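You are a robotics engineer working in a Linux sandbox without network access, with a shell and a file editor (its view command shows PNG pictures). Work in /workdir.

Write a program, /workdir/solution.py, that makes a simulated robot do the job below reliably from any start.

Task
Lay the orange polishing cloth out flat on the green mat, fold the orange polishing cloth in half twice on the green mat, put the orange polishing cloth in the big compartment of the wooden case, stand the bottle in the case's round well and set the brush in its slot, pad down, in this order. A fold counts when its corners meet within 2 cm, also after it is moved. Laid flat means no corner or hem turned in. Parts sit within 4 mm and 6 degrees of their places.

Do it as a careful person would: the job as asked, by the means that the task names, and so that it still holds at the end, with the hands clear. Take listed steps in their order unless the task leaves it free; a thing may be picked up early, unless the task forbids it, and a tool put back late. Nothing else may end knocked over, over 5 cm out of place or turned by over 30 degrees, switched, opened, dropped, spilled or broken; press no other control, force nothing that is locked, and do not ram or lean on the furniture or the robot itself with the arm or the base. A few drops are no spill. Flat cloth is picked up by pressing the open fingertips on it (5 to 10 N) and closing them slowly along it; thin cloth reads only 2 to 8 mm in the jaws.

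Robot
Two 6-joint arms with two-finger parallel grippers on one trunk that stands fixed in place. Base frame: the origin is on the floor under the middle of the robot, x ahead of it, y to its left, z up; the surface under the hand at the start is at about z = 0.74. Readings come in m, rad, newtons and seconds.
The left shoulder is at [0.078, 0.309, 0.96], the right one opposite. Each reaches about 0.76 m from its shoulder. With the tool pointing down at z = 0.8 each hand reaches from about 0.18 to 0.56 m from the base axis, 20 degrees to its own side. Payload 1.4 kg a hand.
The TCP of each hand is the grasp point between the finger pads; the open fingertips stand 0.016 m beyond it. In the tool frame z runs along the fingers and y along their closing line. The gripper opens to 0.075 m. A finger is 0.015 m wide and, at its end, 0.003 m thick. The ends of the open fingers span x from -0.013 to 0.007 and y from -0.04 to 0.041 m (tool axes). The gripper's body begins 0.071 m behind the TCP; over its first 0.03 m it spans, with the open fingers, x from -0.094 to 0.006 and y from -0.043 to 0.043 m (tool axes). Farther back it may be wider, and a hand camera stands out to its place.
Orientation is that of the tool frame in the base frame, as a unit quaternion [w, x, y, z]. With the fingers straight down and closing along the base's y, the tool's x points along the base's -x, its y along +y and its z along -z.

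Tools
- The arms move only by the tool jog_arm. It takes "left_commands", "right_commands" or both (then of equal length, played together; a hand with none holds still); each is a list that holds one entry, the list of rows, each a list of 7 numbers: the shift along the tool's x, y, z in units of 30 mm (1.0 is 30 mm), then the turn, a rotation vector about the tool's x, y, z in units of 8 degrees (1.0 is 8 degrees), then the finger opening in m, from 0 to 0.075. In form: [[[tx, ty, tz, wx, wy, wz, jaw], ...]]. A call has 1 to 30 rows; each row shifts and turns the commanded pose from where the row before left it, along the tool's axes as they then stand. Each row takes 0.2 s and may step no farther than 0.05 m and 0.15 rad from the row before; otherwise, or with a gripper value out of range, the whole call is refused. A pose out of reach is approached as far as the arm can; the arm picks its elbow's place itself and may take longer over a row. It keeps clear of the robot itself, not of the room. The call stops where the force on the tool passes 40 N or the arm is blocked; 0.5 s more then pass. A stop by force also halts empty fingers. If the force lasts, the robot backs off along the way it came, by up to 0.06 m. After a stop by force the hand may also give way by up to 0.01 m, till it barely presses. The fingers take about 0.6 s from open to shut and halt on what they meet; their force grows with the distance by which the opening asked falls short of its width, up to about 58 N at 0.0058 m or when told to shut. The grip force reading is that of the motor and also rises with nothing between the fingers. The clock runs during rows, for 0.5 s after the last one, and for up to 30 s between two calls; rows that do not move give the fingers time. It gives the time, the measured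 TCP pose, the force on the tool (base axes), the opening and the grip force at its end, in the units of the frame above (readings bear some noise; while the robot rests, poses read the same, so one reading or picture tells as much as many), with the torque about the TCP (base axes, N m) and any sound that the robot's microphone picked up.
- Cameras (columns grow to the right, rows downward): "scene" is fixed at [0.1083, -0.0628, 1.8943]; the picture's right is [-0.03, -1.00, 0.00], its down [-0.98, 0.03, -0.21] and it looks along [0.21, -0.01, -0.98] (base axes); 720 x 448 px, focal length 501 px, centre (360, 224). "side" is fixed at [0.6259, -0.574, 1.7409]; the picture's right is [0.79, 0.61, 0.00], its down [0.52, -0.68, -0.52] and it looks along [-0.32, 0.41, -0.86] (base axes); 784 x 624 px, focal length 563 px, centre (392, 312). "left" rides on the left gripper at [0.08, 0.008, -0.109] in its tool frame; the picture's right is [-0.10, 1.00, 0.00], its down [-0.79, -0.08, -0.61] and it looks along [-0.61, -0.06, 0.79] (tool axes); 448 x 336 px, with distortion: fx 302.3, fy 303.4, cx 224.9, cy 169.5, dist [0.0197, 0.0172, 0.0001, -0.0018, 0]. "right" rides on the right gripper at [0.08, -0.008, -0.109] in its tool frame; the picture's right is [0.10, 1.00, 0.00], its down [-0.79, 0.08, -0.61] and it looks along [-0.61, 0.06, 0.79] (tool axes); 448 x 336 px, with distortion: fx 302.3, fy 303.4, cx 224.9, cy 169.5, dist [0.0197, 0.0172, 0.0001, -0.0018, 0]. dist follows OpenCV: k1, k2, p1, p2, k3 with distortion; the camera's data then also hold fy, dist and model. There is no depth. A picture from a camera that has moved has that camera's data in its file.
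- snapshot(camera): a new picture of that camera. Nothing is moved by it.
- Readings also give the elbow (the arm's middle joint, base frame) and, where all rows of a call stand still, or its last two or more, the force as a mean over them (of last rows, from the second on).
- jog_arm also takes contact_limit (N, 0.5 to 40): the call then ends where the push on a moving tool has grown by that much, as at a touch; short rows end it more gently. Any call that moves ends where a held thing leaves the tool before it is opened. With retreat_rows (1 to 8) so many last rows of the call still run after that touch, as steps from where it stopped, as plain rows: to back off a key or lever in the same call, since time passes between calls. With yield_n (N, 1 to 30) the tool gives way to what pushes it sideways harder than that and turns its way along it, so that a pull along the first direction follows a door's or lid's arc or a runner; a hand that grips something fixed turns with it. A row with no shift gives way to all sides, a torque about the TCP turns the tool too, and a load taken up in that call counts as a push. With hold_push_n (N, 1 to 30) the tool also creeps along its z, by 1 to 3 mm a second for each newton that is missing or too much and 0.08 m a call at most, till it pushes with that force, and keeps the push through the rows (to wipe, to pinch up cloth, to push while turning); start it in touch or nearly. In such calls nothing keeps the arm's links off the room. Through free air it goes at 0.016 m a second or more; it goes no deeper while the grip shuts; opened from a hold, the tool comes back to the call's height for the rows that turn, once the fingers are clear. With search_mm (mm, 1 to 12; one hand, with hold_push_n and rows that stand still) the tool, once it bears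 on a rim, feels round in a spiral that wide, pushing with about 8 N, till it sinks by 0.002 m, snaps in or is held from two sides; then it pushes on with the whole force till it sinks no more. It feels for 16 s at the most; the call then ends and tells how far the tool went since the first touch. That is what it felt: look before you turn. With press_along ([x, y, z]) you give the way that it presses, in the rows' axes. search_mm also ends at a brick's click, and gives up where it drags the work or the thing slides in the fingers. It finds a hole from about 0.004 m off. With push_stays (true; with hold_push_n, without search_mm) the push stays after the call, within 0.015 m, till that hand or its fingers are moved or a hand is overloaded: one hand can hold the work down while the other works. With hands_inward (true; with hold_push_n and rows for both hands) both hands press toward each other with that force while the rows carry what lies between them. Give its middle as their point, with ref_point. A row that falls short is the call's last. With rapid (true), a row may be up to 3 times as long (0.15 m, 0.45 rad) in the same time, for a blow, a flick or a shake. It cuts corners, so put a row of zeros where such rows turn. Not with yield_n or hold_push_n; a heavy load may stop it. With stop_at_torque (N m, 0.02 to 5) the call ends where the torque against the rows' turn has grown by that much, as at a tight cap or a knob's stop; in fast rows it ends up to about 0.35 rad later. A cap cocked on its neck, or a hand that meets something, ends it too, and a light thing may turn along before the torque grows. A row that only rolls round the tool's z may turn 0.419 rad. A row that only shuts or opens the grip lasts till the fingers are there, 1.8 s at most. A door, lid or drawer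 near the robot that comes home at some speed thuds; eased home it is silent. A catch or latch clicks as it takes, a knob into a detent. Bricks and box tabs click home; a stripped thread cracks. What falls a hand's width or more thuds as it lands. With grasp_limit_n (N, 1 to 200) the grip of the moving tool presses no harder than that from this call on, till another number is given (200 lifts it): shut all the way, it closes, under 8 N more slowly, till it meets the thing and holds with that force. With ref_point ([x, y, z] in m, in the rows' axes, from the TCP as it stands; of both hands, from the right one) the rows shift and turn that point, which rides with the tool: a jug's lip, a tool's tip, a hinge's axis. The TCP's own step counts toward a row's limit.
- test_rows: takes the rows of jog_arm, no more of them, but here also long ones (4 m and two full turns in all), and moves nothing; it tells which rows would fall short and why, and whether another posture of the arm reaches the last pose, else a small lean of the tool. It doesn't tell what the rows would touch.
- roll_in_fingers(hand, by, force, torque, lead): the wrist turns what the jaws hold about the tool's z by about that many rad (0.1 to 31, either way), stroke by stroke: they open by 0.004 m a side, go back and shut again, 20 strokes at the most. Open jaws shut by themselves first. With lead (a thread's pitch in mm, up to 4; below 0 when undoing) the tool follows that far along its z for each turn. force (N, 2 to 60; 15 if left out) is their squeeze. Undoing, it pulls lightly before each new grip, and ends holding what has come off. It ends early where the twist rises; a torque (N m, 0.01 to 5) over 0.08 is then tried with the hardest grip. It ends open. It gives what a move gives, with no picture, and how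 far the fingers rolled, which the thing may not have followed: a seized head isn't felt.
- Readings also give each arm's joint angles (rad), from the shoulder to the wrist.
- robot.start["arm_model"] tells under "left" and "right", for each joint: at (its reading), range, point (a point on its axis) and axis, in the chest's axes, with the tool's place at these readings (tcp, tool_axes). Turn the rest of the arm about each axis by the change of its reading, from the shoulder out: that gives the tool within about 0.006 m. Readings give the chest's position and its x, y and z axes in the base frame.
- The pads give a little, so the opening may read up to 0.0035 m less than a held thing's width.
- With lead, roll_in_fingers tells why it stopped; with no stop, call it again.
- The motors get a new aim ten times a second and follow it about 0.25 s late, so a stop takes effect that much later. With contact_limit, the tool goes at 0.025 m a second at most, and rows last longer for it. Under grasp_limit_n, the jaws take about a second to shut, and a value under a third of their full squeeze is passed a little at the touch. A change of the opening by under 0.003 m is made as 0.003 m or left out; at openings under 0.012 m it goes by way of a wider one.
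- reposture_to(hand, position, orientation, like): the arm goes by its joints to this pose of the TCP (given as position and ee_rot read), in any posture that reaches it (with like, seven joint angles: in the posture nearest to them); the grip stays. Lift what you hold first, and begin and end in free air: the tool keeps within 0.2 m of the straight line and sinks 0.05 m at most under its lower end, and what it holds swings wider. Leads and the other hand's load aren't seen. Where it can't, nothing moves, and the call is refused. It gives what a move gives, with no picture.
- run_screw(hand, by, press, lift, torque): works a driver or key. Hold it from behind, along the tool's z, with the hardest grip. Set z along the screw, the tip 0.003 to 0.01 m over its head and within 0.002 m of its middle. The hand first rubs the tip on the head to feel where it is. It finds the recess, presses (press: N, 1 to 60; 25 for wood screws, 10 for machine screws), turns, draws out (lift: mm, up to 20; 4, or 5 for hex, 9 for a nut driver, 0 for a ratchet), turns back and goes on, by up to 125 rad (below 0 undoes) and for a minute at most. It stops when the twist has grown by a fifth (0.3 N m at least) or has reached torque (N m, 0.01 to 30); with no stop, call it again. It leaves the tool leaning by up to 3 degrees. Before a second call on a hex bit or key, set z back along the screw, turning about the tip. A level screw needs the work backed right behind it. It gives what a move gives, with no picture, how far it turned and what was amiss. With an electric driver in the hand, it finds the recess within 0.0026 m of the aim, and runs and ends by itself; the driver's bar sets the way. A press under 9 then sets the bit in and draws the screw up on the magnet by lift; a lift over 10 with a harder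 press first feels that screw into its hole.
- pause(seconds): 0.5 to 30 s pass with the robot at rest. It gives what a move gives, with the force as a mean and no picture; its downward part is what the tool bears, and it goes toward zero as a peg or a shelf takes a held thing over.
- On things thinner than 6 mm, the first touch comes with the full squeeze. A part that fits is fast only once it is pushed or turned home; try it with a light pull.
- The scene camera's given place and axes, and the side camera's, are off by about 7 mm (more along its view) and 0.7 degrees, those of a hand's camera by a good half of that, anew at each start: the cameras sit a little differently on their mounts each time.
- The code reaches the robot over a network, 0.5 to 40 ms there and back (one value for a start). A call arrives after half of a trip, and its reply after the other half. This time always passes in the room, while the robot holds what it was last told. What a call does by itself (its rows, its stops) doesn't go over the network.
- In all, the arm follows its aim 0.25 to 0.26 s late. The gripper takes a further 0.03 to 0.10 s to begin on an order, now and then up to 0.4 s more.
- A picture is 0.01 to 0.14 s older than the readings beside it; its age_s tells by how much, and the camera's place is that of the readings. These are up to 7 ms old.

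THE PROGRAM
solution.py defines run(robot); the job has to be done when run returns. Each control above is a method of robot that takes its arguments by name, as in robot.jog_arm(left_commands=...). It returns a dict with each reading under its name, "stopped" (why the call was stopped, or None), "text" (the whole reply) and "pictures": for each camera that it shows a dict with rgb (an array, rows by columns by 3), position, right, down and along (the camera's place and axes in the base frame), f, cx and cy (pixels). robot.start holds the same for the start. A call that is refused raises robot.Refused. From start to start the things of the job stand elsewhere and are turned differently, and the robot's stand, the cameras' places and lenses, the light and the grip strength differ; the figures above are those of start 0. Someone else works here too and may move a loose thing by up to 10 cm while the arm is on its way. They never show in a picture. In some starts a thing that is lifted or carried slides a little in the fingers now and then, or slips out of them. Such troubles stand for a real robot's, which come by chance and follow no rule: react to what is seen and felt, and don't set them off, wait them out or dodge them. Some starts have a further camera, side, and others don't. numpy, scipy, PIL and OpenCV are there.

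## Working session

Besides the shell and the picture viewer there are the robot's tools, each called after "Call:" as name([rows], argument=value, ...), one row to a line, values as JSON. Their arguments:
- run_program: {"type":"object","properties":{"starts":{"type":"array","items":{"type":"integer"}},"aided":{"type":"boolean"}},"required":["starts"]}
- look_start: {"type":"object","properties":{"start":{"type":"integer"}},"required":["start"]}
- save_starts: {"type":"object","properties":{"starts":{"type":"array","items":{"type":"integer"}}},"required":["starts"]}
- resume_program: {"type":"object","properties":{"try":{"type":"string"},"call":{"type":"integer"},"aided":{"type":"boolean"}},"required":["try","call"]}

Start 0 reads:
time: 0.0
left_position: [0.283, 0.4311, 0.9633]
left_ee_rot: [0.002, -0.001, 1.0, 0.007]
left_wrist_force: [-0.2, 0.5, -0.3]
left_wrist_torque: [0.0, -0.04, 0.02]
left_grip_width: 0.0749
left_grasp_force: 0.0
left_joint angles: [-0.45, 0.091, 0.0, 1.796, 1.246, 1.583, -0.447]
left_elbow: [0.1001, 0.3191, 1.2232]
right_position: [0.2947, -0.1566, 1.0078]
right_ee_rot: [-0.001, 0.001, 1.0, 0.002]
right_wrist_force: [-0.4, -0.8, 0.7]
right_wrist_torque: [0.01, -0.01, -0.01]
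right_grip_width: 0.0749
right_grasp_force: 0.1
right_joint angles: [0.473, 0.164, 0.0, 1.539, 1.44, 1.567, 0.475]
right_elbow: [0.116, -0.2709, 1.2201]
chest position: [-0.0, 0.0, 0.96]
chest axes: [[1.0, -0.0004, 0.0], [0.0004, 1.0, 0.0], [0.0, 0.0, 1.0]]
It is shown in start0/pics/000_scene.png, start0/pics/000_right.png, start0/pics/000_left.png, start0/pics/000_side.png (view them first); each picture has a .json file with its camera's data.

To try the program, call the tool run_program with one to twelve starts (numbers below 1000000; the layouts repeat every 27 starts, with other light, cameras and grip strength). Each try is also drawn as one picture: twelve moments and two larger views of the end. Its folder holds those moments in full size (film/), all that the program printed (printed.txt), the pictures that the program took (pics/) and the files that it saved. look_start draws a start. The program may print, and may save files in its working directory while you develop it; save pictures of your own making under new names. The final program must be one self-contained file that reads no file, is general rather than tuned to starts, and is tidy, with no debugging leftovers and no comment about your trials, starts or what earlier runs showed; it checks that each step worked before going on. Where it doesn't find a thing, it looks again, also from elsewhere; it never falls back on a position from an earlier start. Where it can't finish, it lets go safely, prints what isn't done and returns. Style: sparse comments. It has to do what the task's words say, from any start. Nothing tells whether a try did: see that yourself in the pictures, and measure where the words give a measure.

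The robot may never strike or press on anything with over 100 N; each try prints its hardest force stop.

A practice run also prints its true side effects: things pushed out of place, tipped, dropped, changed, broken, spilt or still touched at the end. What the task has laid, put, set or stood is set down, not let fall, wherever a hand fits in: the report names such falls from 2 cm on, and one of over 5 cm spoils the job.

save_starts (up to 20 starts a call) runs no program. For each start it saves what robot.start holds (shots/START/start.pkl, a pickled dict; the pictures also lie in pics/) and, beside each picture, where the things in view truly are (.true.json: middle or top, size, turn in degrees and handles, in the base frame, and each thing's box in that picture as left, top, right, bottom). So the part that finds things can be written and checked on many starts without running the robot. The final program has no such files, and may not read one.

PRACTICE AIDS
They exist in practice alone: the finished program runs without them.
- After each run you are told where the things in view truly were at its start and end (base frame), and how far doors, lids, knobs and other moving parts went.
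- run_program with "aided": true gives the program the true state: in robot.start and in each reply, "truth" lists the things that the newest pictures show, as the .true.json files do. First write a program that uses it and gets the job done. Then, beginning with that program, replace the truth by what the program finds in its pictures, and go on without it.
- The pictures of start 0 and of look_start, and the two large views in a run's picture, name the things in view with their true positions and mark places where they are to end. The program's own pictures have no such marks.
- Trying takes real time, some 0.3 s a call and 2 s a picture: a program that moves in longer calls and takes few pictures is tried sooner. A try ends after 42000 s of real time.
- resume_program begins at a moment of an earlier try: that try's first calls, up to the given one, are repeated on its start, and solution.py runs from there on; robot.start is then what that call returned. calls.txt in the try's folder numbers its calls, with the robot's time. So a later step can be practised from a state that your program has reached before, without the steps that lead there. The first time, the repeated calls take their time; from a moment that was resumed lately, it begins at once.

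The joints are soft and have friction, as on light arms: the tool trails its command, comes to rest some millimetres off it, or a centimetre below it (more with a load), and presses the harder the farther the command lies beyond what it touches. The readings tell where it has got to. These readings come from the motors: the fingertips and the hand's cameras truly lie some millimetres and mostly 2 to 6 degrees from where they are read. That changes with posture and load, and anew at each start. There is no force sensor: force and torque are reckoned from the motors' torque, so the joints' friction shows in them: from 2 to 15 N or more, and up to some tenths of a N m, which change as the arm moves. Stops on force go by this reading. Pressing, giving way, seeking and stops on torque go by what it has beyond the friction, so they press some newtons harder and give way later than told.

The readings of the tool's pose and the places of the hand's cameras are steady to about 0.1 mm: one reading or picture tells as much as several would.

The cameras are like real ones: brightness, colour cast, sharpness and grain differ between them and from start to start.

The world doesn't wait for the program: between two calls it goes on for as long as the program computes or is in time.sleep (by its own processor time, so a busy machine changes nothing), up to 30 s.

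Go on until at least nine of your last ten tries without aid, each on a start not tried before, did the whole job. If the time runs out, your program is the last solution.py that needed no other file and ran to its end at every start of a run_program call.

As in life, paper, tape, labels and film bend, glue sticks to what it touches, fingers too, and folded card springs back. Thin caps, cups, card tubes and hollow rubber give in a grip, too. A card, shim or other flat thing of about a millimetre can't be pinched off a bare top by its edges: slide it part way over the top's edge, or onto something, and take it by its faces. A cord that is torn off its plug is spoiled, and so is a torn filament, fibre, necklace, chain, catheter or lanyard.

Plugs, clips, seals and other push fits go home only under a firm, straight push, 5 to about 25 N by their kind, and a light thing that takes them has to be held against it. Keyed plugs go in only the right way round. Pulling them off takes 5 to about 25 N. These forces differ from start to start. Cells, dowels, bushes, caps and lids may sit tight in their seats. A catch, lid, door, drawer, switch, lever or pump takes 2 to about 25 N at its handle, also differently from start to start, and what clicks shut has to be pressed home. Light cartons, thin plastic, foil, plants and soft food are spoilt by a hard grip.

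```bash
cd /workdir; ls -laR . | head -50; nproc; free -g; python3 -c "import numpy, scipy, cv2, PIL; print(numpy.__version__, scipy.__version__, cv2.__version__, PIL.__version__)"; python3 --version; pip list 2>/dev/null
```

```text
.:
total 16
drwxr-xr-x  4 agent agent 4096 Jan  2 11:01 .
drwxr-xr-x 22 root  root  4096 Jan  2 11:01 ..
drwxr-xr-x  2 agent agent 4096 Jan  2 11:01 pics
drwxr-xr-x  3 agent agent 4096 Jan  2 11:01 start0

./pics:
total 8
drwxr-xr-x 2 agent agent 4096 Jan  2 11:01 .
drwxr-xr-x 4 agent agent 4096 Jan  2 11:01 ..

./start0:
total 12
drwxr-xr-x 3 agent agent 4096 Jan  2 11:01 .
drwxr-xr-x 4 agent agent 4096 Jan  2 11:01 ..
drwxr-xr-x 2 agent agent 4096 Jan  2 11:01 pics

./start0/pics:
total 1648
drwxr-xr-x 2 agent agent   4096 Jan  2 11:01 .
drwxr-xr-x 3 agent agent   4096 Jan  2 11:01 ..
-rw-r--r-- 1 agent agent    275 Jan  1  1970 000_left.json
-rw-r--r-- 1 agent agent 216880 Jan  1  1970 000_left.png
-rw-r--r-- 1 agent agent    276 Jan  1  1970 000_right.json
-rw-r--r-- 1 agent agent 203279 Jan  1  1970 000_right.png
-rw-r--r-- 1 agent agent    199 Jan  1  1970 000_scene.json
-rw-r--r-- 1 agent agent 512967 Jan  1  1970 000_scene.png
-rw-r--r-- 1 agent agent    196 Jan  1  1970 000_side.json
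-rw-r--r-- 1 agent agent 721382 Jan  1  1970 000_side.png
2
               total        used        free      shared  buff/cache   available
Mem:               3           0           3           0           0           3
Swap:              0           0           0
2.3.5 1.16.1 4.12.0 12.3.0
Python 3.13.15
```

View /workdir/start0/pics/000_scene.png

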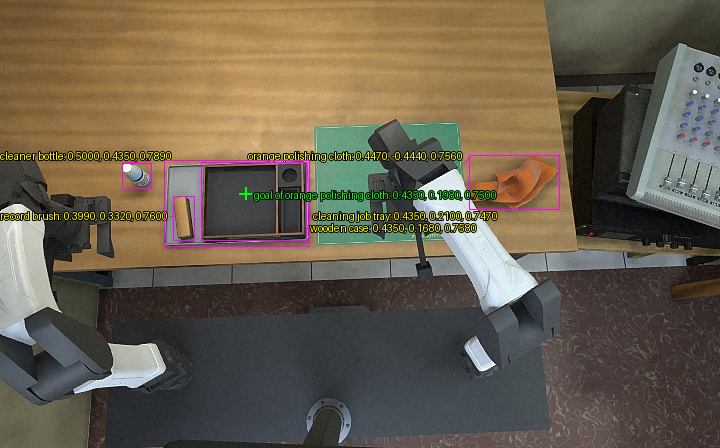

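View /workdir/start0/pics/000_side.png

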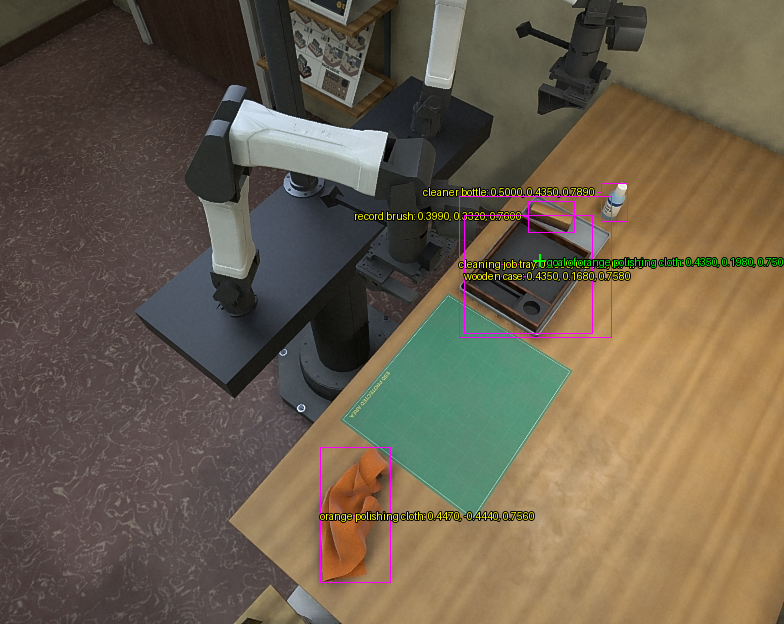

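View /workdir/start0/pics/000_left.png

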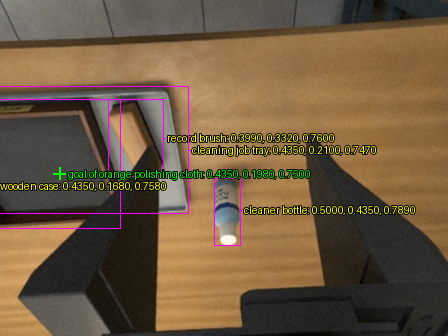

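View /workdir/start0/pics/000_right.png

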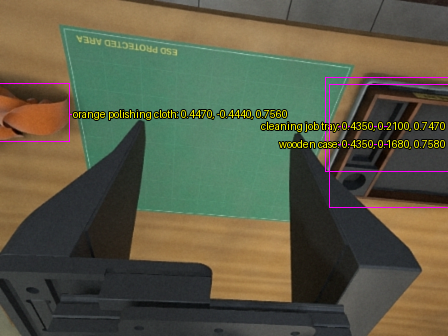

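Call:
save_starts(starts=[0,1,2,3,4,5,6,7,8,9,10,11,12,13,14,15,16,17,18,19])

```text
shots/0: start.pkl, pics/000_scene.true.json, pics/000_right.true.json, pics/000_left.true.json, pics/000_side.true.json
shots/1: start.pkl, pics/000_scene.true.json, pics/000_right.true.json, pics/000_left.true.json, pics/000_side.true.json
shots/2: start.pkl, pics/000_scene.true.json, pics/000_right.true.json, pics/000_left.true.json, pics/000_side.true.json
shots/3: start.pkl, pics/000_scene.true.json, pics/000_right.true.json, pics/000_left.true.json, pics/000_side.true.json
shots/4: start.pkl, pics/000_scene.true.json, pics/000_right.true.json, pics/000_left.true.json, pics/000_side.true.json
shots/5: start.pkl, pics/000_scene.true.json, pics/000_right.true.json, pics/000_left.true.json, pics/000_side.true.json
shots/6: start.pkl, pics/000_scene.true.json, pics/000_right.true.json, pics/000_left.true.json, pics/000_side.true.json
shots/7: start.pkl, pics/000_scene.true.json, pics/000_right.true.json, pics/000_left.true.json, pics/000_side.true.json
shots/8: start.pkl, pics/000_scene.true.json, pics/000_right.true.json, pics/000_left.true.json, pics/000_side.true.json
shots/9: start.pkl, pics/000_scene.true.json, pics/000_right.true.json, pics/000_left.true.json, pics/000_side.true.json
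shots/10: start.pkl, pics/000_scene.true.json, pics/000_right.true.json, pics/000_left.true.json, pics/000_side.true.json
shots/11: start.pkl, pics/000_scene.true.json, pics/000_right.true.json, pics/000_left.true.json, pics/000_side.true.json
shots/12: start.pkl, pics/000_scene.true.json, pics/000_right.true.json, pics/000_left.true.json, pics/000_side.true.json
shots/13: start.pkl, pics/000_scene.true.json, pics/000_right.true.json, pics/000_left.true.json, pics/000_side.true.json
shots/14: start.pkl, pics/000_scene.true.json, pics/000_right.true.json, pics/000_left.true.json, pics/000_side.true.json
shots/15: start.pkl, pics/000_scene.true.json, pics/000_right.true.json, pics/000_left.true.json, pics/000_side.true.json
shots/16: start.pkl, pics/000_scene.true.json, pics/000_right.true.json, pics/000_left.true.json, pics/000_side.true.json
shots/17: start.pkl, pics/000_scene.true.json, pics/000_right.true.json, pics/000_left.true.json, pics/000_side.true.json
shots/18: start.pkl, pics/000_scene.true.json, pics/000_right.true.json, pics/000_left.true.json, pics/000_side.true.json
shots/19: start.pkl, pics/000_scene.true.json, pics/000_right.true.json, pics/000_left.true.json, pics/000_side.true.json
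```

```bash
cd /workdir; cat start0/pics/*.json
```

```text
{"position": [0.2024, 0.4371, 1.0736], "right": [0.094, 0.9955, 0.0126], "down": [0.7854, -0.082, 0.6135], "along": [0.6118, -0.0477, -0.7895], "f": 302.3, "cx": 224.9, "cy": 169.5, "fy": 303.4, "dist": [0.0197, 0.0172, 0.0001, -0.0018, 0], "model": "radial", "age_s": 0.125}{"position": [0.2159, -0.1635, 1.1166], "right": [-0.0969, 0.9953, 0.0021], "down": [0.7884, 0.0754, 0.6106], "along": [0.6076, 0.0608, -0.792], "f": 302.3, "cx": 224.9, "cy": 169.5, "fy": 303.4, "dist": [0.0197, 0.0172, 0.0001, -0.0018, 0], "model": "radial", "age_s": 0.133}{"position": [0.1083, -0.0628, 1.8943], "right": [-0.032, -0.9995, 0.0], "down": [-0.9773, 0.0313, -0.2096], "along": [0.2095, -0.0067, -0.9778], "f": 501.2, "cx": 360.0, "cy": 224.0, "age_s": 0.119}{"position": [0.6259, -0.574, 1.7409], "right": [0.7914, 0.6113, 0.0], "down": [0.5237, -0.678, -0.5159], "along": [-0.3154, 0.4083, -0.8567], "f": 563.1, "cx": 392.0, "cy": 312.0, "age_s": 0.116}
```

Call:
save_starts(starts=[20,21,22,23,24,25,26,27,28,29,30,31,32,33,34,35,36,37,38,39])

```text
shots/20: start.pkl, pics/000_scene.true.json, pics/000_right.true.json, pics/000_left.true.json, pics/000_side.true.json
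shots/21: start.pkl, pics/000_scene.true.json, pics/000_right.true.json, pics/000_left.true.json, pics/000_side.true.json
shots/22: start.pkl, pics/000_scene.true.json, pics/000_right.true.json, pics/000_left.true.json, pics/000_side.true.json
shots/23: start.pkl, pics/000_scene.true.json, pics/000_right.true.json, pics/000_left.true.json, pics/000_side.true.json
shots/24: start.pkl, pics/000_scene.true.json, pics/000_right.true.json, pics/000_left.true.json, pics/000_side.true.json
shots/25: start.pkl, pics/000_scene.true.json, pics/000_right.true.json, pics/000_left.true.json, pics/000_side.true.json
shots/26: start.pkl, pics/000_scene.true.json, pics/000_right.true.json, pics/000_left.true.json, pics/000_side.true.json
shots/27: start.pkl, pics/000_scene.true.json, pics/000_right.true.json, pics/000_left.true.json, pics/000_side.true.json
shots/28: start.pkl, pics/000_scene.true.json, pics/000_right.true.json, pics/000_left.true.json, pics/000_side.true.json
shots/29: start.pkl, pics/000_scene.true.json, pics/000_right.true.json, pics/000_left.true.json, pics/000_side.true.json
shots/30: start.pkl, pics/000_scene.true.json, pics/000_right.true.json, pics/000_left.true.json, pics/000_side.true.json
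shots/31: start.pkl, pics/000_scene.true.json, pics/000_right.true.json, pics/000_left.true.json, pics/000_side.true.json
shots/32: start.pkl, pics/000_scene.true.json, pics/000_right.true.json, pics/000_left.true.json, pics/000_side.true.json
shots/33: start.pkl, pics/000_scene.true.json, pics/000_right.true.json, pics/000_left.true.json, pics/000_side.true.json
shots/34: start.pkl, pics/000_scene.true.json, pics/000_right.true.json, pics/000_left.true.json, pics/000_side.true.json
shots/35: start.pkl, pics/000_scene.true.json, pics/000_right.true.json, pics/000_left.true.json, pics/000_side.true.json
shots/36: start.pkl, pics/000_scene.true.json, pics/000_right.true.json, pics/000_left.true.json, pics/000_side.true.json
shots/37: start.pkl, pics/000_scene.true.json, pics/000_right.true.json, pics/000_left.true.json, pics/000_side.true.json
shots/38: start.pkl, pics/000_scene.true.json, pics/000_right.true.json, pics/000_left.true.json, pics/000_side.true.json
shots/39: start.pkl, pics/000_scene.true.json, pics/000_right.true.json, pics/000_left.true.json, pics/000_side.true.json
```

```bash
cd /workdir; ls shots/0 shots/0/pics; cat shots/0/pics/000_scene.true.json; echo; python3 -c "
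import pickle
d=pickle.load(open('shots/0/start.pkl','rb'))
for k,v in d.items():
    if k=='pictures':
        for c,p in v.items(): print(c,{a:(b if a!='rgb' else b.shape) for a,b in p.items()})
    else: print(k,repr(v))
"
```

```text
shots/0:
pics
start.pkl

shots/0/pics:
000_left.json
000_left.png
000_left.true.json
000_right.json
000_right.png
000_right.true.json
000_scene.json
000_scene.png
000_scene.true.json
000_side.json
000_side.png
000_side.true.json
{"time_s": 0.0, "things": [{"name": "orange polishing cloth", "centre": [0.447, -0.444, 0.756], "corners": [[0.484, -0.562, 0.755], [0.53, -0.51, 0.741], [0.454, -0.349, 0.745], [0.411, -0.342, 0.741]], "top_z": 0.791, "own_corners": [[0.411, -0.342, 0.741], [0.452, -0.416, 0.741], [0.53, -0.51, 0.741], [0.487, -0.414, 0.741]], "lies_open": 0.26, "box": [469, 155, 559, 209]}, {"name": "green mat", "top": [0.475, -0.155, 0.74], "size": [0.36, 0.3], "yaw": -90.0}, {"name": "big compartment of the wooden case", "top": [0.435, 0.198, 0.75], "size": [0.166, 0.166], "yaw": -90.0}, {"name": "cleaner bottle", "centre": [0.5, 0.435, 0.789], "size": [0.034, 0.034, 0.098], "yaw": -43.0, "tilt": 0, "foot_top_z": [0.74, 0.838], "box": [122, 163, 151, 188]}, {"name": "record brush", "centre": [0.399, 0.332, 0.76], "size": [0.03, 0.096, 0.03], "yaw": -81.0, "tilt": 0, "foot_top_z": [0.745, 0.775], "box": [173, 196, 194, 240]}, {"name": "cleaning job tray", "centre": [0.435, 0.21, 0.747], "size": [0.335, 0.195, 0.014], "yaw": -90.0, "tilt": 0, "foot_top_z": [0.74, 0.754], "box": [164, 160, 309, 246]}, {"name": "wooden case", "centre": [0.435, 0.168, 0.758], "size": [0.236, 0.176, 0.026], "yaw": -90.0, "tilt": 0, "foot_top_z": [0.745, 0.771], "box": [201, 162, 306, 240]}]}
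stopped None
text 'time: 0.0\nleft_position: [0.283, 0.4311, 0.9633]\nleft_ee_rot: [0.002, -0.001, 1.0, 0.007]\nleft_wrist_force: [-0.2, 0.5, -0.3]\nleft_wrist_torque: [0.0, -0.04, 0.02]\nleft_grip_width: 0.0749\nleft_grasp_force: 0.0\nleft_joint angles: [-0.45, 0.091, 0.0, 1.796, 1.246, 1.583, -0.447]\nleft_elbow: [0.1001, 0.3191, 1.2232]\nright_position: [0.2947, -0.1566, 1.0078]\nright_ee_rot: [-0.001, 0.001, 1.0, 0.002]\nright_wrist_force: [-0.4, -0.8, 0.7]\nright_wrist_torque: [0.01, -0.01, -0.01]\nright_grip_width: 0.0749\nright_grasp_force: 0.1\nright_joint angles: [0.473, 0.164, 0.0, 1.539, 1.44, 1.567, 0.475]\nright_elbow: [0.116, -0.2709, 1.2201]\nchest position: [-0.0, 0.0, 0.96]\nchest axes: [[1.0, -0.0004, 0.0], [0.0004, 1.0, 0.0], [0.0, 0.0, 1.0]]'
time 0.0
left_position [0.283, 0.4311, 0.9633]
left_ee_rot [0.002, -0.001, 1.0, 0.007]
left_wrist_force [-0.2, 0.5, -0.3]
left_wrist_torque [0.0, -0.04, 0.02]
left_grip_width 0.0749
left_grasp_force 0.0
left_joint angles [-0.45, 0.091, 0.0, 1.796, 1.246, 1.583, -0.447]
left_elbow [0.1001, 0.3191, 1.2232]
right_position [0.2947, -0.1566, 1.0078]
right_ee_rot [-0.001, 0.001, 1.0, 0.002]
right_wrist_force [-0.4, -0.8, 0.7]
right_wrist_torque [0.01, -0.01, -0.01]
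right_grip_width 0.0749
right_grasp_force 0.1
right_joint angles [0.473, 0.164, 0.0, 1.539, 1.44, 1.567, 0.475]
right_elbow [0.116, -0.2709, 1.2201]
chest position [-0.0, 0.0, 0.96]
chest axes [[1.0, -0.0004, 0.0], [0.0004, 1.0, 0.0], [0.0, 0.0, 1.0]]
scene {'position': array([ 0.1083, -0.0628,  1.8943]), 'right': array([-0.032 , -0.9995,  0.    ]), 'down': array([-0.9773,  0.0313, -0.2096]), 'along': array([ 0.2095, -0.0067, -0.9778]), 'f': 501.2, 'cx': 360.0, 'cy': 224.0, 'age_s': 0.119, 'rgb': (448, 720, 3)}
right {'position': array([ 0.2159, -0.1635,  1.1166]), 'right': array([-0.0969,  0.9953,  0.0021]), 'down': array([0.7884, 0.0754, 0.6106]), 'along': array([ 0.6076,  0.0608, -0.792 ]), 'f': 302.3, 'cx': 224.9, 'cy': 169.5, 'fy': 303.4, 'dist': array([ 0.0197,  0.0172,  0.0001, -0.0018,  0.    ]), 'model': 'radial', 'age_s': 0.133, 'rgb': (336, 448, 3)}
left {'position': array([0.2024, 0.4371, 1.0736]), 'right': array([0.094 , 0.9955, 0.0126]), 'down': array([ 0.7854, -0.082 ,  0.6135]), 'along': array([ 0.6118, -0.0477, -0.7895]), 'f': 302.3, 'cx': 224.9, 'cy': 169.5, 'fy': 303.4, 'dist': array([ 0.0197,  0.0172,  0.0001, -0.0018,  0.    ]), 'model': 'radial', 'age_s': 0.125, 'rgb': (336, 448, 3)}
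side {'position': array([ 0.6259, -0.574 ,  1.7409]), 'right': array([0.7914, 0.6113, 0.    ]), 'down': array([ 0.5237, -0.678 , -0.5159]), 'along': array([-0.3154,  0.4083, -0.8567]), 'f': 563.1, 'cx': 392.0, 'cy': 312.0, 'age_s': 0.116, 'rgb': (624, 784, 3)}
arm_model {'left': {'at': [-0.45047, 0.09058, 0.0, 1.79647, 1.24617, 1.58214, -0.44768], 'range': [[-2.58309, 3.01942], [-1.53589, 2.05949], [0.0, 0.0], [0.03491, 3.05433], [-1.53589, 1.53589], [0.03491, 3.10669], [-2.05949, 2.05949]], 'point': [[0.06, 0.3, -0.0409], [0.078, 0.3087, 0.0], [0.078, 0.3087, 0.0], [0.0995, 0.3191, 0.2629], [0.3259, 0.4286, 0.2438], [0.362, 0.4461, 0.1701], [0.3266, 0.4294, 0.1345]], 'axis': [[0.0, 0.0, -1.0], [-0.4354, 0.9002, 0.0], [0.0, 0.0, 0.0], [-0.4354, 0.9002, 0.0], [-0.4354, 0.9002, 0.0], [0.9002, 0.4354, 0.0085], [-0.0027, -0.0139, 0.9999]], 'slides': [False, False, False, False, False, False, False], 'tcp': [0.2829, 0.4311, 0.0034], 'tool_axes': [[-1.0, -0.0029, -0.0028], [-0.0029, 0.9999, 0.0139], [0.0027, 0.0139, -0.9999]]}, 'right': {'at': [0.47316, 0.16336, 0.0, 1.53886, 1.44007, 1.56678, 0.47473], 'range': [[-2.58309, 3.01942], [-1.53589, 2.05949], [0.0, 0.0], [0.03491, 3.05433], [-1.53589, 1.53589], [0.03491, 3.10669], [-2.05949, 2.05949]], 'point': [[0.06, -0.3, -0.0409], [0.0778, -0.2909, 0.0], [0.0778, -0.2909, 0.0], [0.116, -0.2713, 0.2605], [0.3392, -0.157, 0.2879], [0.3743, -0.1391, 0.2138], [0.3391, -0.157, 0.1786]], 'axis': [[0.0, 0.0, 1.0], [-0.4557, 0.8901, 0.0], [0.0, 0.0, 0.0], [-0.4557, 0.8901, 0.0], [-0.4557, 0.8901, 0.0], [-0.8901, -0.4557, 0.0006], [-0.0023, 0.0032, -1.0]], 'slides': [False, False, False, False, False, False, False], 'tcp': [0.2948, -0.1565, 0.0477], 'tool_axes': [[-1.0, 0.0016, 0.0024], [0.0016, 1.0, 0.0032], [-0.0023, 0.0032, -1.0]]}}
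```

```bash
cd /workdir; mkdir -p tools view; cat > tools/overview.py <<'E'
import pickle, json, numpy as np, cv2, glob
ims=[]
for s in range(40):
    d=pickle.load(open(f'shots/{s}/start.pkl','rb'))
    t=json.load(open(f'shots/{s}/pics/000_scene.true.json'))['things']
    T={x['name']:x for x in t}
    cams=[k for k in d if isinstance(d[k],dict) and 'rgb' in d[k]]
    def g(n,k):
        return T[n].get(k) if n in T else None
    print(s,cams,'cloth',g('orange polishing cloth','centre'),g('orange polishing cloth','lies_open'),'mat',g('green mat','top'),g('green mat','size'),g('green mat','yaw'),'case',g('wooden case','centre'),g('wooden case','size'),g('wooden case','yaw'),'comp',g('big compartment of the wooden case','top'),'bottle',g('cleaner bottle','centre'),g('cleaner bottle','size'),g('cleaner bottle','tilt'),'brush',g('record brush','centre'),g('record brush','size'),g('record brush','yaw'),g('record brush','tilt'), [n for n in T if n not in ('orange polishing cloth','green mat','wooden case','big compartment of the wooden case','cleaner bottle','record brush','cleaning job tray')])
    im=d['scene']['rgb'][:,:,::-1].copy()
    cv2.putText(im,str(s),(10,30),0,1,(0,255,255),2)
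    ims.append(cv2.resize(im,(540,336),interpolation=cv2.INTER_AREA))
for k in range(3):
    sub=ims[k*9:k*9+9]
    cv2.imwrite(f'view/ov{k}.png',np.vstack([np.hstack(sub[i*3:i*3+3]) for i in range(3)]))
E
python3 tools/overview.py
```

```text
0 [] cloth [0.447, -0.444, 0.756] 0.26 mat [0.475, -0.155, 0.74] [0.36, 0.3] -90.0 case [0.435, 0.168, 0.758] [0.236, 0.176, 0.026] -90.0 comp [0.435, 0.198, 0.75] bottle [0.5, 0.435, 0.789] [0.034, 0.034, 0.098] 0 brush [0.399, 0.332, 0.76] [0.03, 0.096, 0.03] -81.0 0 []Traceback (most recent call last):
  File "/workdir/tools/overview.py", line 11, in <module>
    im=d['scene']['rgb'][:,:,::-1].copy()
       ~^^^^^^^^^
KeyError: 'scene'
```

```bash
cd /workdir; sed -i "s/cams=\[k for k in d.*/cams=list(d['pictures'])/; s/d\['scene'\]/d['pictures']['scene']/" tools/overview.py; python3 tools/overview.py
```

```text
0 ['scene', 'right', 'left', 'side'] cloth [0.447, -0.444, 0.756] 0.26 mat [0.475, -0.155, 0.74] [0.36, 0.3] -90.0 case [0.435, 0.168, 0.758] [0.236, 0.176, 0.026] -90.0 comp [0.435, 0.198, 0.75] bottle [0.5, 0.435, 0.789] [0.034, 0.034, 0.098] 0 brush [0.399, 0.332, 0.76] [0.03, 0.096, 0.03] -81.0 0 []
1 ['scene', 'right', 'left', 'side'] cloth [0.497, -0.466, 0.757] 0.27 mat [0.525, -0.155, 0.74] [0.36, 0.3] -90.0 case [0.485, 0.168, 0.758] [0.236, 0.176, 0.026] -90.0 comp [0.485, 0.198, 0.75] bottle [0.554, 0.421, 0.789] [0.034, 0.034, 0.098] 0 brush [0.449, 0.332, 0.76] [0.03, 0.096, 0.03] -81.0 0 []
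2 ['scene', 'right', 'left', 'side'] cloth [0.508, -0.236, 0.757] 0.23 mat [0.525, -0.005, 0.74] [0.36, 0.3] -90.0 case [0.485, 0.318, 0.758] [0.236, 0.176, 0.026] -90.0 comp [0.485, 0.348, 0.75] bottle [0.54, 0.547, 0.789] [0.034, 0.034, 0.098] 0 brush [0.449, 0.482, 0.76] [0.03, 0.096, 0.03] -81.0 0 []
3 ['scene', 'right', 'left', 'side'] cloth [0.541, -0.464, 0.759] 0.24 mat [0.525, -0.155, 0.74] [0.36, 0.3] -90.0 case [0.485, 0.168, 0.758] [0.236, 0.176, 0.026] -90.0 comp [0.485, 0.198, 0.75] bottle [0.576, 0.42, 0.789] [0.034, 0.034, 0.098] 0 brush [0.449, 0.332, 0.76] [0.03, 0.096, 0.03] -81.0 0 []
4 ['scene', 'right', 'left', 'side'] cloth [0.378, -0.489, 0.755] 0.24 mat [0.475, -0.155, 0.74] [0.36, 0.3] -90.0 case [0.435, 0.168, 0.758] [0.236, 0.176, 0.026] -90.0 comp [0.435, 0.198, 0.75] bottle [0.5, 0.448, 0.789] [0.034, 0.034, 0.098] 0 brush [0.399, 0.332, 0.76] [0.03, 0.096, 0.03] -81.0 0 []
5 ['scene', 'right', 'left', 'side'] cloth [0.467, -0.252, 0.757] 0.23 mat [0.475, 0.045, 0.74] [0.36, 0.3] -90.0 case [0.435, 0.368, 0.758] [0.236, 0.176, 0.026] -90.0 comp [0.435, 0.398, 0.75] bottle [0.495, 0.646, 0.789] [0.034, 0.034, 0.098] 0 brush [0.399, 0.532, 0.76] [0.03, 0.096, 0.03] -81.0 0 []
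6 ['scene', 'right', 'left', 'side'] cloth [0.467, -0.399, 0.757] 0.3 mat [0.475, -0.105, 0.74] [0.36, 0.3] -90.0 case [0.435, 0.218, 0.758] [0.236, 0.176, 0.026] -90.0 comp [0.435, 0.248, 0.75] bottle [0.499, 0.487, 0.789] [0.034, 0.034, 0.098] 0 brush [0.399, 0.382, 0.76] [0.03, 0.096, 0.03] -81.0 0 []
7 ['scene', 'right', 'left', 'side'] cloth [0.47, -0.497, 0.753] 0.36 mat [0.525, -0.155, 0.74] [0.36, 0.3] -90.0 case [0.485, 0.168, 0.758] [0.236, 0.176, 0.026] -90.0 comp [0.485, 0.198, 0.75] bottle [0.528, 0.438, 0.789] [0.034, 0.034, 0.098] 0 brush [0.449, 0.332, 0.76] [0.03, 0.096, 0.03] -81.0 0 []
8 ['scene', 'right', 'left', 'side'] cloth [0.462, -0.385, 0.754] 0.35 mat [0.425, -0.055, 0.74] [0.36, 0.3] -90.0 case [0.385, 0.268, 0.758] [0.236, 0.176, 0.026] -90.0 comp [0.385, 0.298, 0.75] bottle [0.453, 0.543, 0.789] [0.034, 0.034, 0.098] 0 brush [0.349, 0.432, 0.76] [0.03, 0.096, 0.03] -81.0 0 []
9 ['scene', 'right', 'left', 'side'] cloth [0.479, -0.374, 0.756] 0.3 mat [0.525, -0.105, 0.74] [0.36, 0.3] -90.0 case [0.485, 0.218, 0.758] [0.236, 0.176, 0.026] -90.0 comp [0.485, 0.248, 0.75] bottle [0.486, 0.496, 0.789] [0.034, 0.034, 0.098] 0 brush [0.449, 0.382, 0.76] [0.03, 0.096, 0.03] -81.0 0 []
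10 ['scene', 'right', 'left', 'side'] cloth [0.471, -0.449, 0.757] 0.27 mat [0.475, -0.105, 0.74] [0.36, 0.3] -90.0 case [0.435, 0.218, 0.758] [0.236, 0.176, 0.026] -90.0 comp [0.435, 0.248, 0.75] bottle [0.495, 0.382, 0.794] [0.034, 0.034, 0.098] 0 brush [0.399, 0.382, 0.76] [0.03, 0.096, 0.03] -81.0 0 []
11 ['scene', 'right', 'left', 'side'] cloth [0.415, -0.523, 0.706] 0.15 mat [0.475, -0.105, 0.74] [0.36, 0.3] -90.0 case [0.435, 0.218, 0.758] [0.236, 0.176, 0.026] -90.0 comp [0.435, 0.248, 0.75] bottle [0.444, 0.488, 0.789] [0.034, 0.034, 0.098] 0 brush [0.399, 0.382, 0.76] [0.03, 0.096, 0.03] -81.0 0 []
12 ['scene', 'right', 'left', 'side'] cloth [0.416, -0.271, 0.757] 0.25 mat [0.475, -0.005, 0.74] [0.36, 0.3] -90.0 case [0.435, 0.318, 0.758] [0.236, 0.176, 0.026] -90.0 comp [0.435, 0.348, 0.75] bottle [0.472, 0.583, 0.789] [0.034, 0.034, 0.098] 0 brush [0.399, 0.482, 0.76] [0.03, 0.096, 0.03] -81.0 0 []
13 ['scene', 'right', 'left', 'side'] cloth [0.448, -0.372, 0.758] 0.26 mat [0.475, -0.105, 0.74] [0.36, 0.3] -90.0 case [0.435, 0.218, 0.758] [0.236, 0.176, 0.026] -90.0 comp [0.435, 0.248, 0.75] bottle [0.532, 0.465, 0.789] [0.034, 0.034, 0.098] 0 brush [0.399, 0.382, 0.76] [0.03, 0.096, 0.03] -81.0 0 []
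14 ['scene', 'right', 'left', 'side'] cloth [0.465, -0.309, 0.757] 0.24 mat [0.525, -0.055, 0.74] [0.36, 0.3] -90.0 case [0.485, 0.268, 0.758] [0.236, 0.176, 0.026] -90.0 comp [0.485, 0.298, 0.75] bottle [0.523, 0.543, 0.789] [0.034, 0.034, 0.098] 0 brush [0.449, 0.432, 0.76] [0.03, 0.096, 0.03] -81.0 0 []
15 ['scene', 'right', 'left', 'side'] cloth [0.437, -0.38, 0.757] 0.3 mat [0.475, -0.055, 0.74] [0.36, 0.3] -90.0 case [0.435, 0.268, 0.758] [0.236, 0.176, 0.026] -90.0 comp [0.435, 0.298, 0.75] bottle [0.525, 0.545, 0.789] [0.034, 0.034, 0.098] 0 brush [0.399, 0.432, 0.76] [0.03, 0.096, 0.03] -81.0 0 []
16 ['scene', 'right', 'left', 'side'] cloth [0.426, -0.453, 0.755] 0.26 mat [0.425, -0.105, 0.74] [0.36, 0.3] -90.0 case [0.385, 0.218, 0.758] [0.236, 0.176, 0.026] -90.0 comp [0.385, 0.248, 0.75] bottle [0.449, 0.489, 0.789] [0.034, 0.034, 0.098] 0 brush [0.349, 0.382, 0.76] [0.03, 0.096, 0.03] -81.0 0 []
17 ['scene', 'right', 'left', 'side'] cloth [0.537, -0.404, 0.756] 0.28 mat [0.525, -0.055, 0.74] [0.36, 0.3] -90.0 case [0.485, 0.268, 0.758] [0.236, 0.176, 0.026] -90.0 comp [0.485, 0.298, 0.75] bottle [0.471, 0.549, 0.789] [0.034, 0.034, 0.098] 0 brush [0.449, 0.432, 0.76] [0.03, 0.096, 0.03] -81.0 0 []
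18 ['scene', 'right', 'left', 'side'] cloth [0.535, -0.44, 0.759] 0.23 mat [0.525, -0.105, 0.74] [0.36, 0.3] -90.0 case [0.485, 0.218, 0.758] [0.236, 0.176, 0.026] -90.0 comp [0.485, 0.248, 0.75] bottle [0.55, 0.489, 0.789] [0.034, 0.034, 0.098] 0 brush [0.449, 0.382, 0.76] [0.03, 0.096, 0.03] -81.0 0 []
19 ['scene', 'right', 'left', 'side'] cloth [0.423, -0.495, 0.756] 0.23 mat [0.475, -0.155, 0.74] [0.36, 0.3] -90.0 case [0.435, 0.168, 0.758] [0.236, 0.176, 0.026] -90.0 comp [0.435, 0.198, 0.75] bottle [0.436, 0.423, 0.789] [0.034, 0.034, 0.098] 0 brush [0.399, 0.332, 0.76] [0.03, 0.096, 0.03] -81.0 0 []
20 ['scene', 'right', 'left', 'side'] cloth [0.439, -0.395, 0.749] 0.21 mat [0.425, -0.005, 0.74] [0.36, 0.3] -90.0 case [0.385, 0.318, 0.758] [0.236, 0.176, 0.026] -90.0 comp [0.385, 0.348, 0.75] bottle [0.468, 0.571, 0.789] [0.034, 0.034, 0.098] 0 brush [0.349, 0.482, 0.76] [0.03, 0.096, 0.03] -81.0 0 []
21 ['scene', 'right', 'left', 'side'] cloth [0.498, -0.327, 0.757] 0.26 mat [0.575, -0.055, 0.74] [0.36, 0.3] -90.0 case [0.535, 0.268, 0.758] [0.236, 0.176, 0.026] -90.0 comp [0.535, 0.298, 0.75] bottle [0.585, 0.518, 0.789] [0.034, 0.034, 0.098] 0 brush [0.499, 0.432, 0.76] [0.03, 0.096, 0.03] -81.0 0 []
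22 ['scene', 'right', 'left', 'side'] cloth [0.479, -0.423, 0.753] 0.2 mat [0.525, -0.055, 0.74] [0.36, 0.3] -90.0 case [0.485, 0.268, 0.758] [0.236, 0.176, 0.026] -90.0 comp [0.485, 0.298, 0.75] bottle [0.535, 0.528, 0.789] [0.034, 0.034, 0.098] 0 brush [0.449, 0.432, 0.76] [0.03, 0.096, 0.03] -81.0 0 []
23 ['scene', 'right', 'left', 'side'] cloth [0.549, -0.384, 0.758] 0.28 mat [0.525, -0.105, 0.74] [0.36, 0.3] -90.0 case [0.485, 0.218, 0.758] [0.236, 0.176, 0.026] -90.0 comp [0.485, 0.248, 0.75] bottle [0.525, 0.476, 0.789] [0.034, 0.034, 0.098] 0 brush [0.449, 0.382, 0.76] [0.03, 0.096, 0.03] -81.0 0 []
24 ['scene', 'right', 'left', 'side'] cloth [0.482, -0.344, 0.755] 0.34 mat [0.475, -0.055, 0.74] [0.36, 0.3] -90.0 case [0.435, 0.268, 0.758] [0.236, 0.176, 0.026] -90.0 comp [0.435, 0.298, 0.75] bottle [0.498, 0.512, 0.789] [0.034, 0.034, 0.098] 0 brush [0.399, 0.432, 0.76] [0.03, 0.096, 0.03] -81.0 0 []
25 ['scene', 'right', 'left', 'side'] cloth [0.395, -0.443, 0.755] 0.29 mat [0.475, -0.105, 0.74] [0.36, 0.3] -90.0 case [0.435, 0.218, 0.758] [0.236, 0.176, 0.026] -90.0 comp [0.435, 0.248, 0.75] bottle [0.422, 0.478, 0.789] [0.034, 0.034, 0.098] 0 brush [0.399, 0.382, 0.76] [0.03, 0.096, 0.03] -81.0 0 []
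26 ['scene', 'right', 'left', 'side'] cloth [0.49, -0.536, 0.752] 0.2 mat [0.525, -0.155, 0.74] [0.36, 0.3] -90.0 case [0.485, 0.168, 0.758] [0.236, 0.176, 0.026] -90.0 comp [0.485, 0.198, 0.75] bottle [0.545, 0.332, 0.794] [0.034, 0.034, 0.098] 0 brush [0.449, 0.332, 0.76] [0.03, 0.096, 0.03] -81.0 0 []
27 ['scene', 'right', 'left', 'side'] cloth [0.447, -0.444, 0.756] 0.26 mat [0.475, -0.155, 0.74] [0.36, 0.3] -90.0 case [0.435, 0.168, 0.758] [0.236, 0.176, 0.026] -90.0 comp [0.435, 0.198, 0.75] bottle [0.5, 0.435, 0.789] [0.034, 0.034, 0.098] 0 brush [0.399, 0.332, 0.76] [0.03, 0.096, 0.03] -81.0 0 []
28 ['scene', 'right', 'left', 'side'] cloth [0.497, -0.466, 0.757] 0.27 mat [0.525, -0.155, 0.74] [0.36, 0.3] -90.0 case [0.485, 0.168, 0.758] [0.236, 0.176, 0.026] -90.0 comp [0.485, 0.198, 0.75] bottle [0.554, 0.421, 0.789] [0.034, 0.034, 0.098] 0 brush [0.449, 0.332, 0.76] [0.03, 0.096, 0.03] -81.0 0 []
29 ['scene', 'right', 'left', 'side'] cloth [0.508, -0.236, 0.757] 0.23 mat [0.525, -0.005, 0.74] [0.36, 0.3] -90.0 case [0.485, 0.318, 0.758] [0.236, 0.176, 0.026] -90.0 comp [0.485, 0.348, 0.75] bottle [0.54, 0.547, 0.789] [0.034, 0.034, 0.098] 0 brush [0.449, 0.482, 0.76] [0.03, 0.096, 0.03] -81.0 0 []
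30 ['scene', 'right', 'left', 'side'] cloth [0.541, -0.464, 0.759] 0.24 mat [0.525, -0.155, 0.74] [0.36, 0.3] -90.0 case [0.485, 0.168, 0.758] [0.236, 0.176, 0.026] -90.0 comp [0.485, 0.198, 0.75] bottle [0.576, 0.42, 0.789] [0.034, 0.034, 0.098] 0 brush [0.449, 0.332, 0.76] [0.03, 0.096, 0.03] -81.0 0 []
31 ['scene', 'right', 'left', 'side'] cloth [0.378, -0.489, 0.755] 0.24 mat [0.475, -0.155, 0.74] [0.36, 0.3] -90.0 case [0.435, 0.168, 0.758] [0.236, 0.176, 0.026] -90.0 comp [0.435, 0.198, 0.75] bottle [0.5, 0.448, 0.789] [0.034, 0.034, 0.098] 0 brush [0.399, 0.332, 0.76] [0.03, 0.096, 0.03] -81.0 0 []
32 ['scene', 'right', 'left', 'side'] cloth [0.467, -0.252, 0.757] 0.23 mat [0.475, 0.045, 0.74] [0.36, 0.3] -90.0 case [0.435, 0.368, 0.758] [0.236, 0.176, 0.026] -90.0 comp [0.435, 0.398, 0.75] bottle [0.495, 0.646, 0.789] [0.034, 0.034, 0.098] 0 brush [0.399, 0.532, 0.76] [0.03, 0.096, 0.03] -81.0 0 []
33 ['scene', 'right', 'left', 'side'] cloth [0.467, -0.399, 0.757] 0.3 mat [0.475, -0.105, 0.74] [0.36, 0.3] -90.0 case [0.435, 0.218, 0.758] [0.236, 0.176, 0.026] -90.0 comp [0.435, 0.248, 0.75] bottle [0.499, 0.487, 0.789] [0.034, 0.034, 0.098] 0 brush [0.399, 0.382, 0.76] [0.03, 0.096, 0.03] -81.0 0 []
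34 ['scene', 'right', 'left', 'side'] cloth [0.47, -0.497, 0.753] 0.36 mat [0.525, -0.155, 0.74] [0.36, 0.3] -90.0 case [0.485, 0.168, 0.758] [0.236, 0.176, 0.026] -90.0 comp [0.485, 0.198, 0.75] bottle [0.528, 0.438, 0.789] [0.034, 0.034, 0.098] 0 brush [0.449, 0.332, 0.76] [0.03, 0.096, 0.03] -81.0 0 []
35 ['scene', 'right', 'left', 'side'] cloth [0.462, -0.385, 0.754] 0.35 mat [0.425, -0.055, 0.74] [0.36, 0.3] -90.0 case [0.385, 0.268, 0.758] [0.236, 0.176, 0.026] -90.0 comp [0.385, 0.298, 0.75] bottle [0.453, 0.543, 0.789] [0.034, 0.034, 0.098] 0 brush [0.349, 0.432, 0.76] [0.03, 0.096, 0.03] -81.0 0 []
36 ['scene', 'right', 'left', 'side'] cloth [0.479, -0.374, 0.756] 0.3 mat [0.525, -0.105, 0.74] [0.36, 0.3] -90.0 case [0.485, 0.218, 0.758] [0.236, 0.176, 0.026] -90.0 comp [0.485, 0.248, 0.75] bottle [0.486, 0.496, 0.789] [0.034, 0.034, 0.098] 0 brush [0.449, 0.382, 0.76] [0.03, 0.096, 0.03] -81.0 0 []
37 ['scene', 'right', 'left', 'side'] cloth [0.471, -0.449, 0.757] 0.27 mat [0.475, -0.105, 0.74] [0.36, 0.3] -90.0 case [0.435, 0.218, 0.758] [0.236, 0.176, 0.026] -90.0 comp [0.435, 0.248, 0.75] bottle [0.495, 0.382, 0.794] [0.034, 0.034, 0.098] 0 brush [0.399, 0.382, 0.76] [0.03, 0.096, 0.03] -81.0 0 []
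38 ['scene', 'right', 'left', 'side'] cloth [0.415, -0.523, 0.706] 0.15 mat [0.475, -0.105, 0.74] [0.36, 0.3] -90.0 case [0.435, 0.218, 0.758] [0.236, 0.176, 0.026] -90.0 comp [0.435, 0.248, 0.75] bottle [0.444, 0.488, 0.789] [0.034, 0.034, 0.098] 0 brush [0.399, 0.382, 0.76] [0.03, 0.096, 0.03] -81.0 0 []
39 ['scene', 'right', 'left', 'side'] cloth [0.416, -0.271, 0.757] 0.25 mat [0.475, -0.005, 0.74] [0.36, 0.3] -90.0 case [0.435, 0.318, 0.758] [0.236, 0.176, 0.026] -90.0 comp [0.435, 0.348, 0.75] bottle [0.472, 0.583, 0.789] [0.034, 0.034, 0.098] 0 brush [0.399, 0.482, 0.76] [0.03, 0.096, 0.03] -81.0 0 []
```

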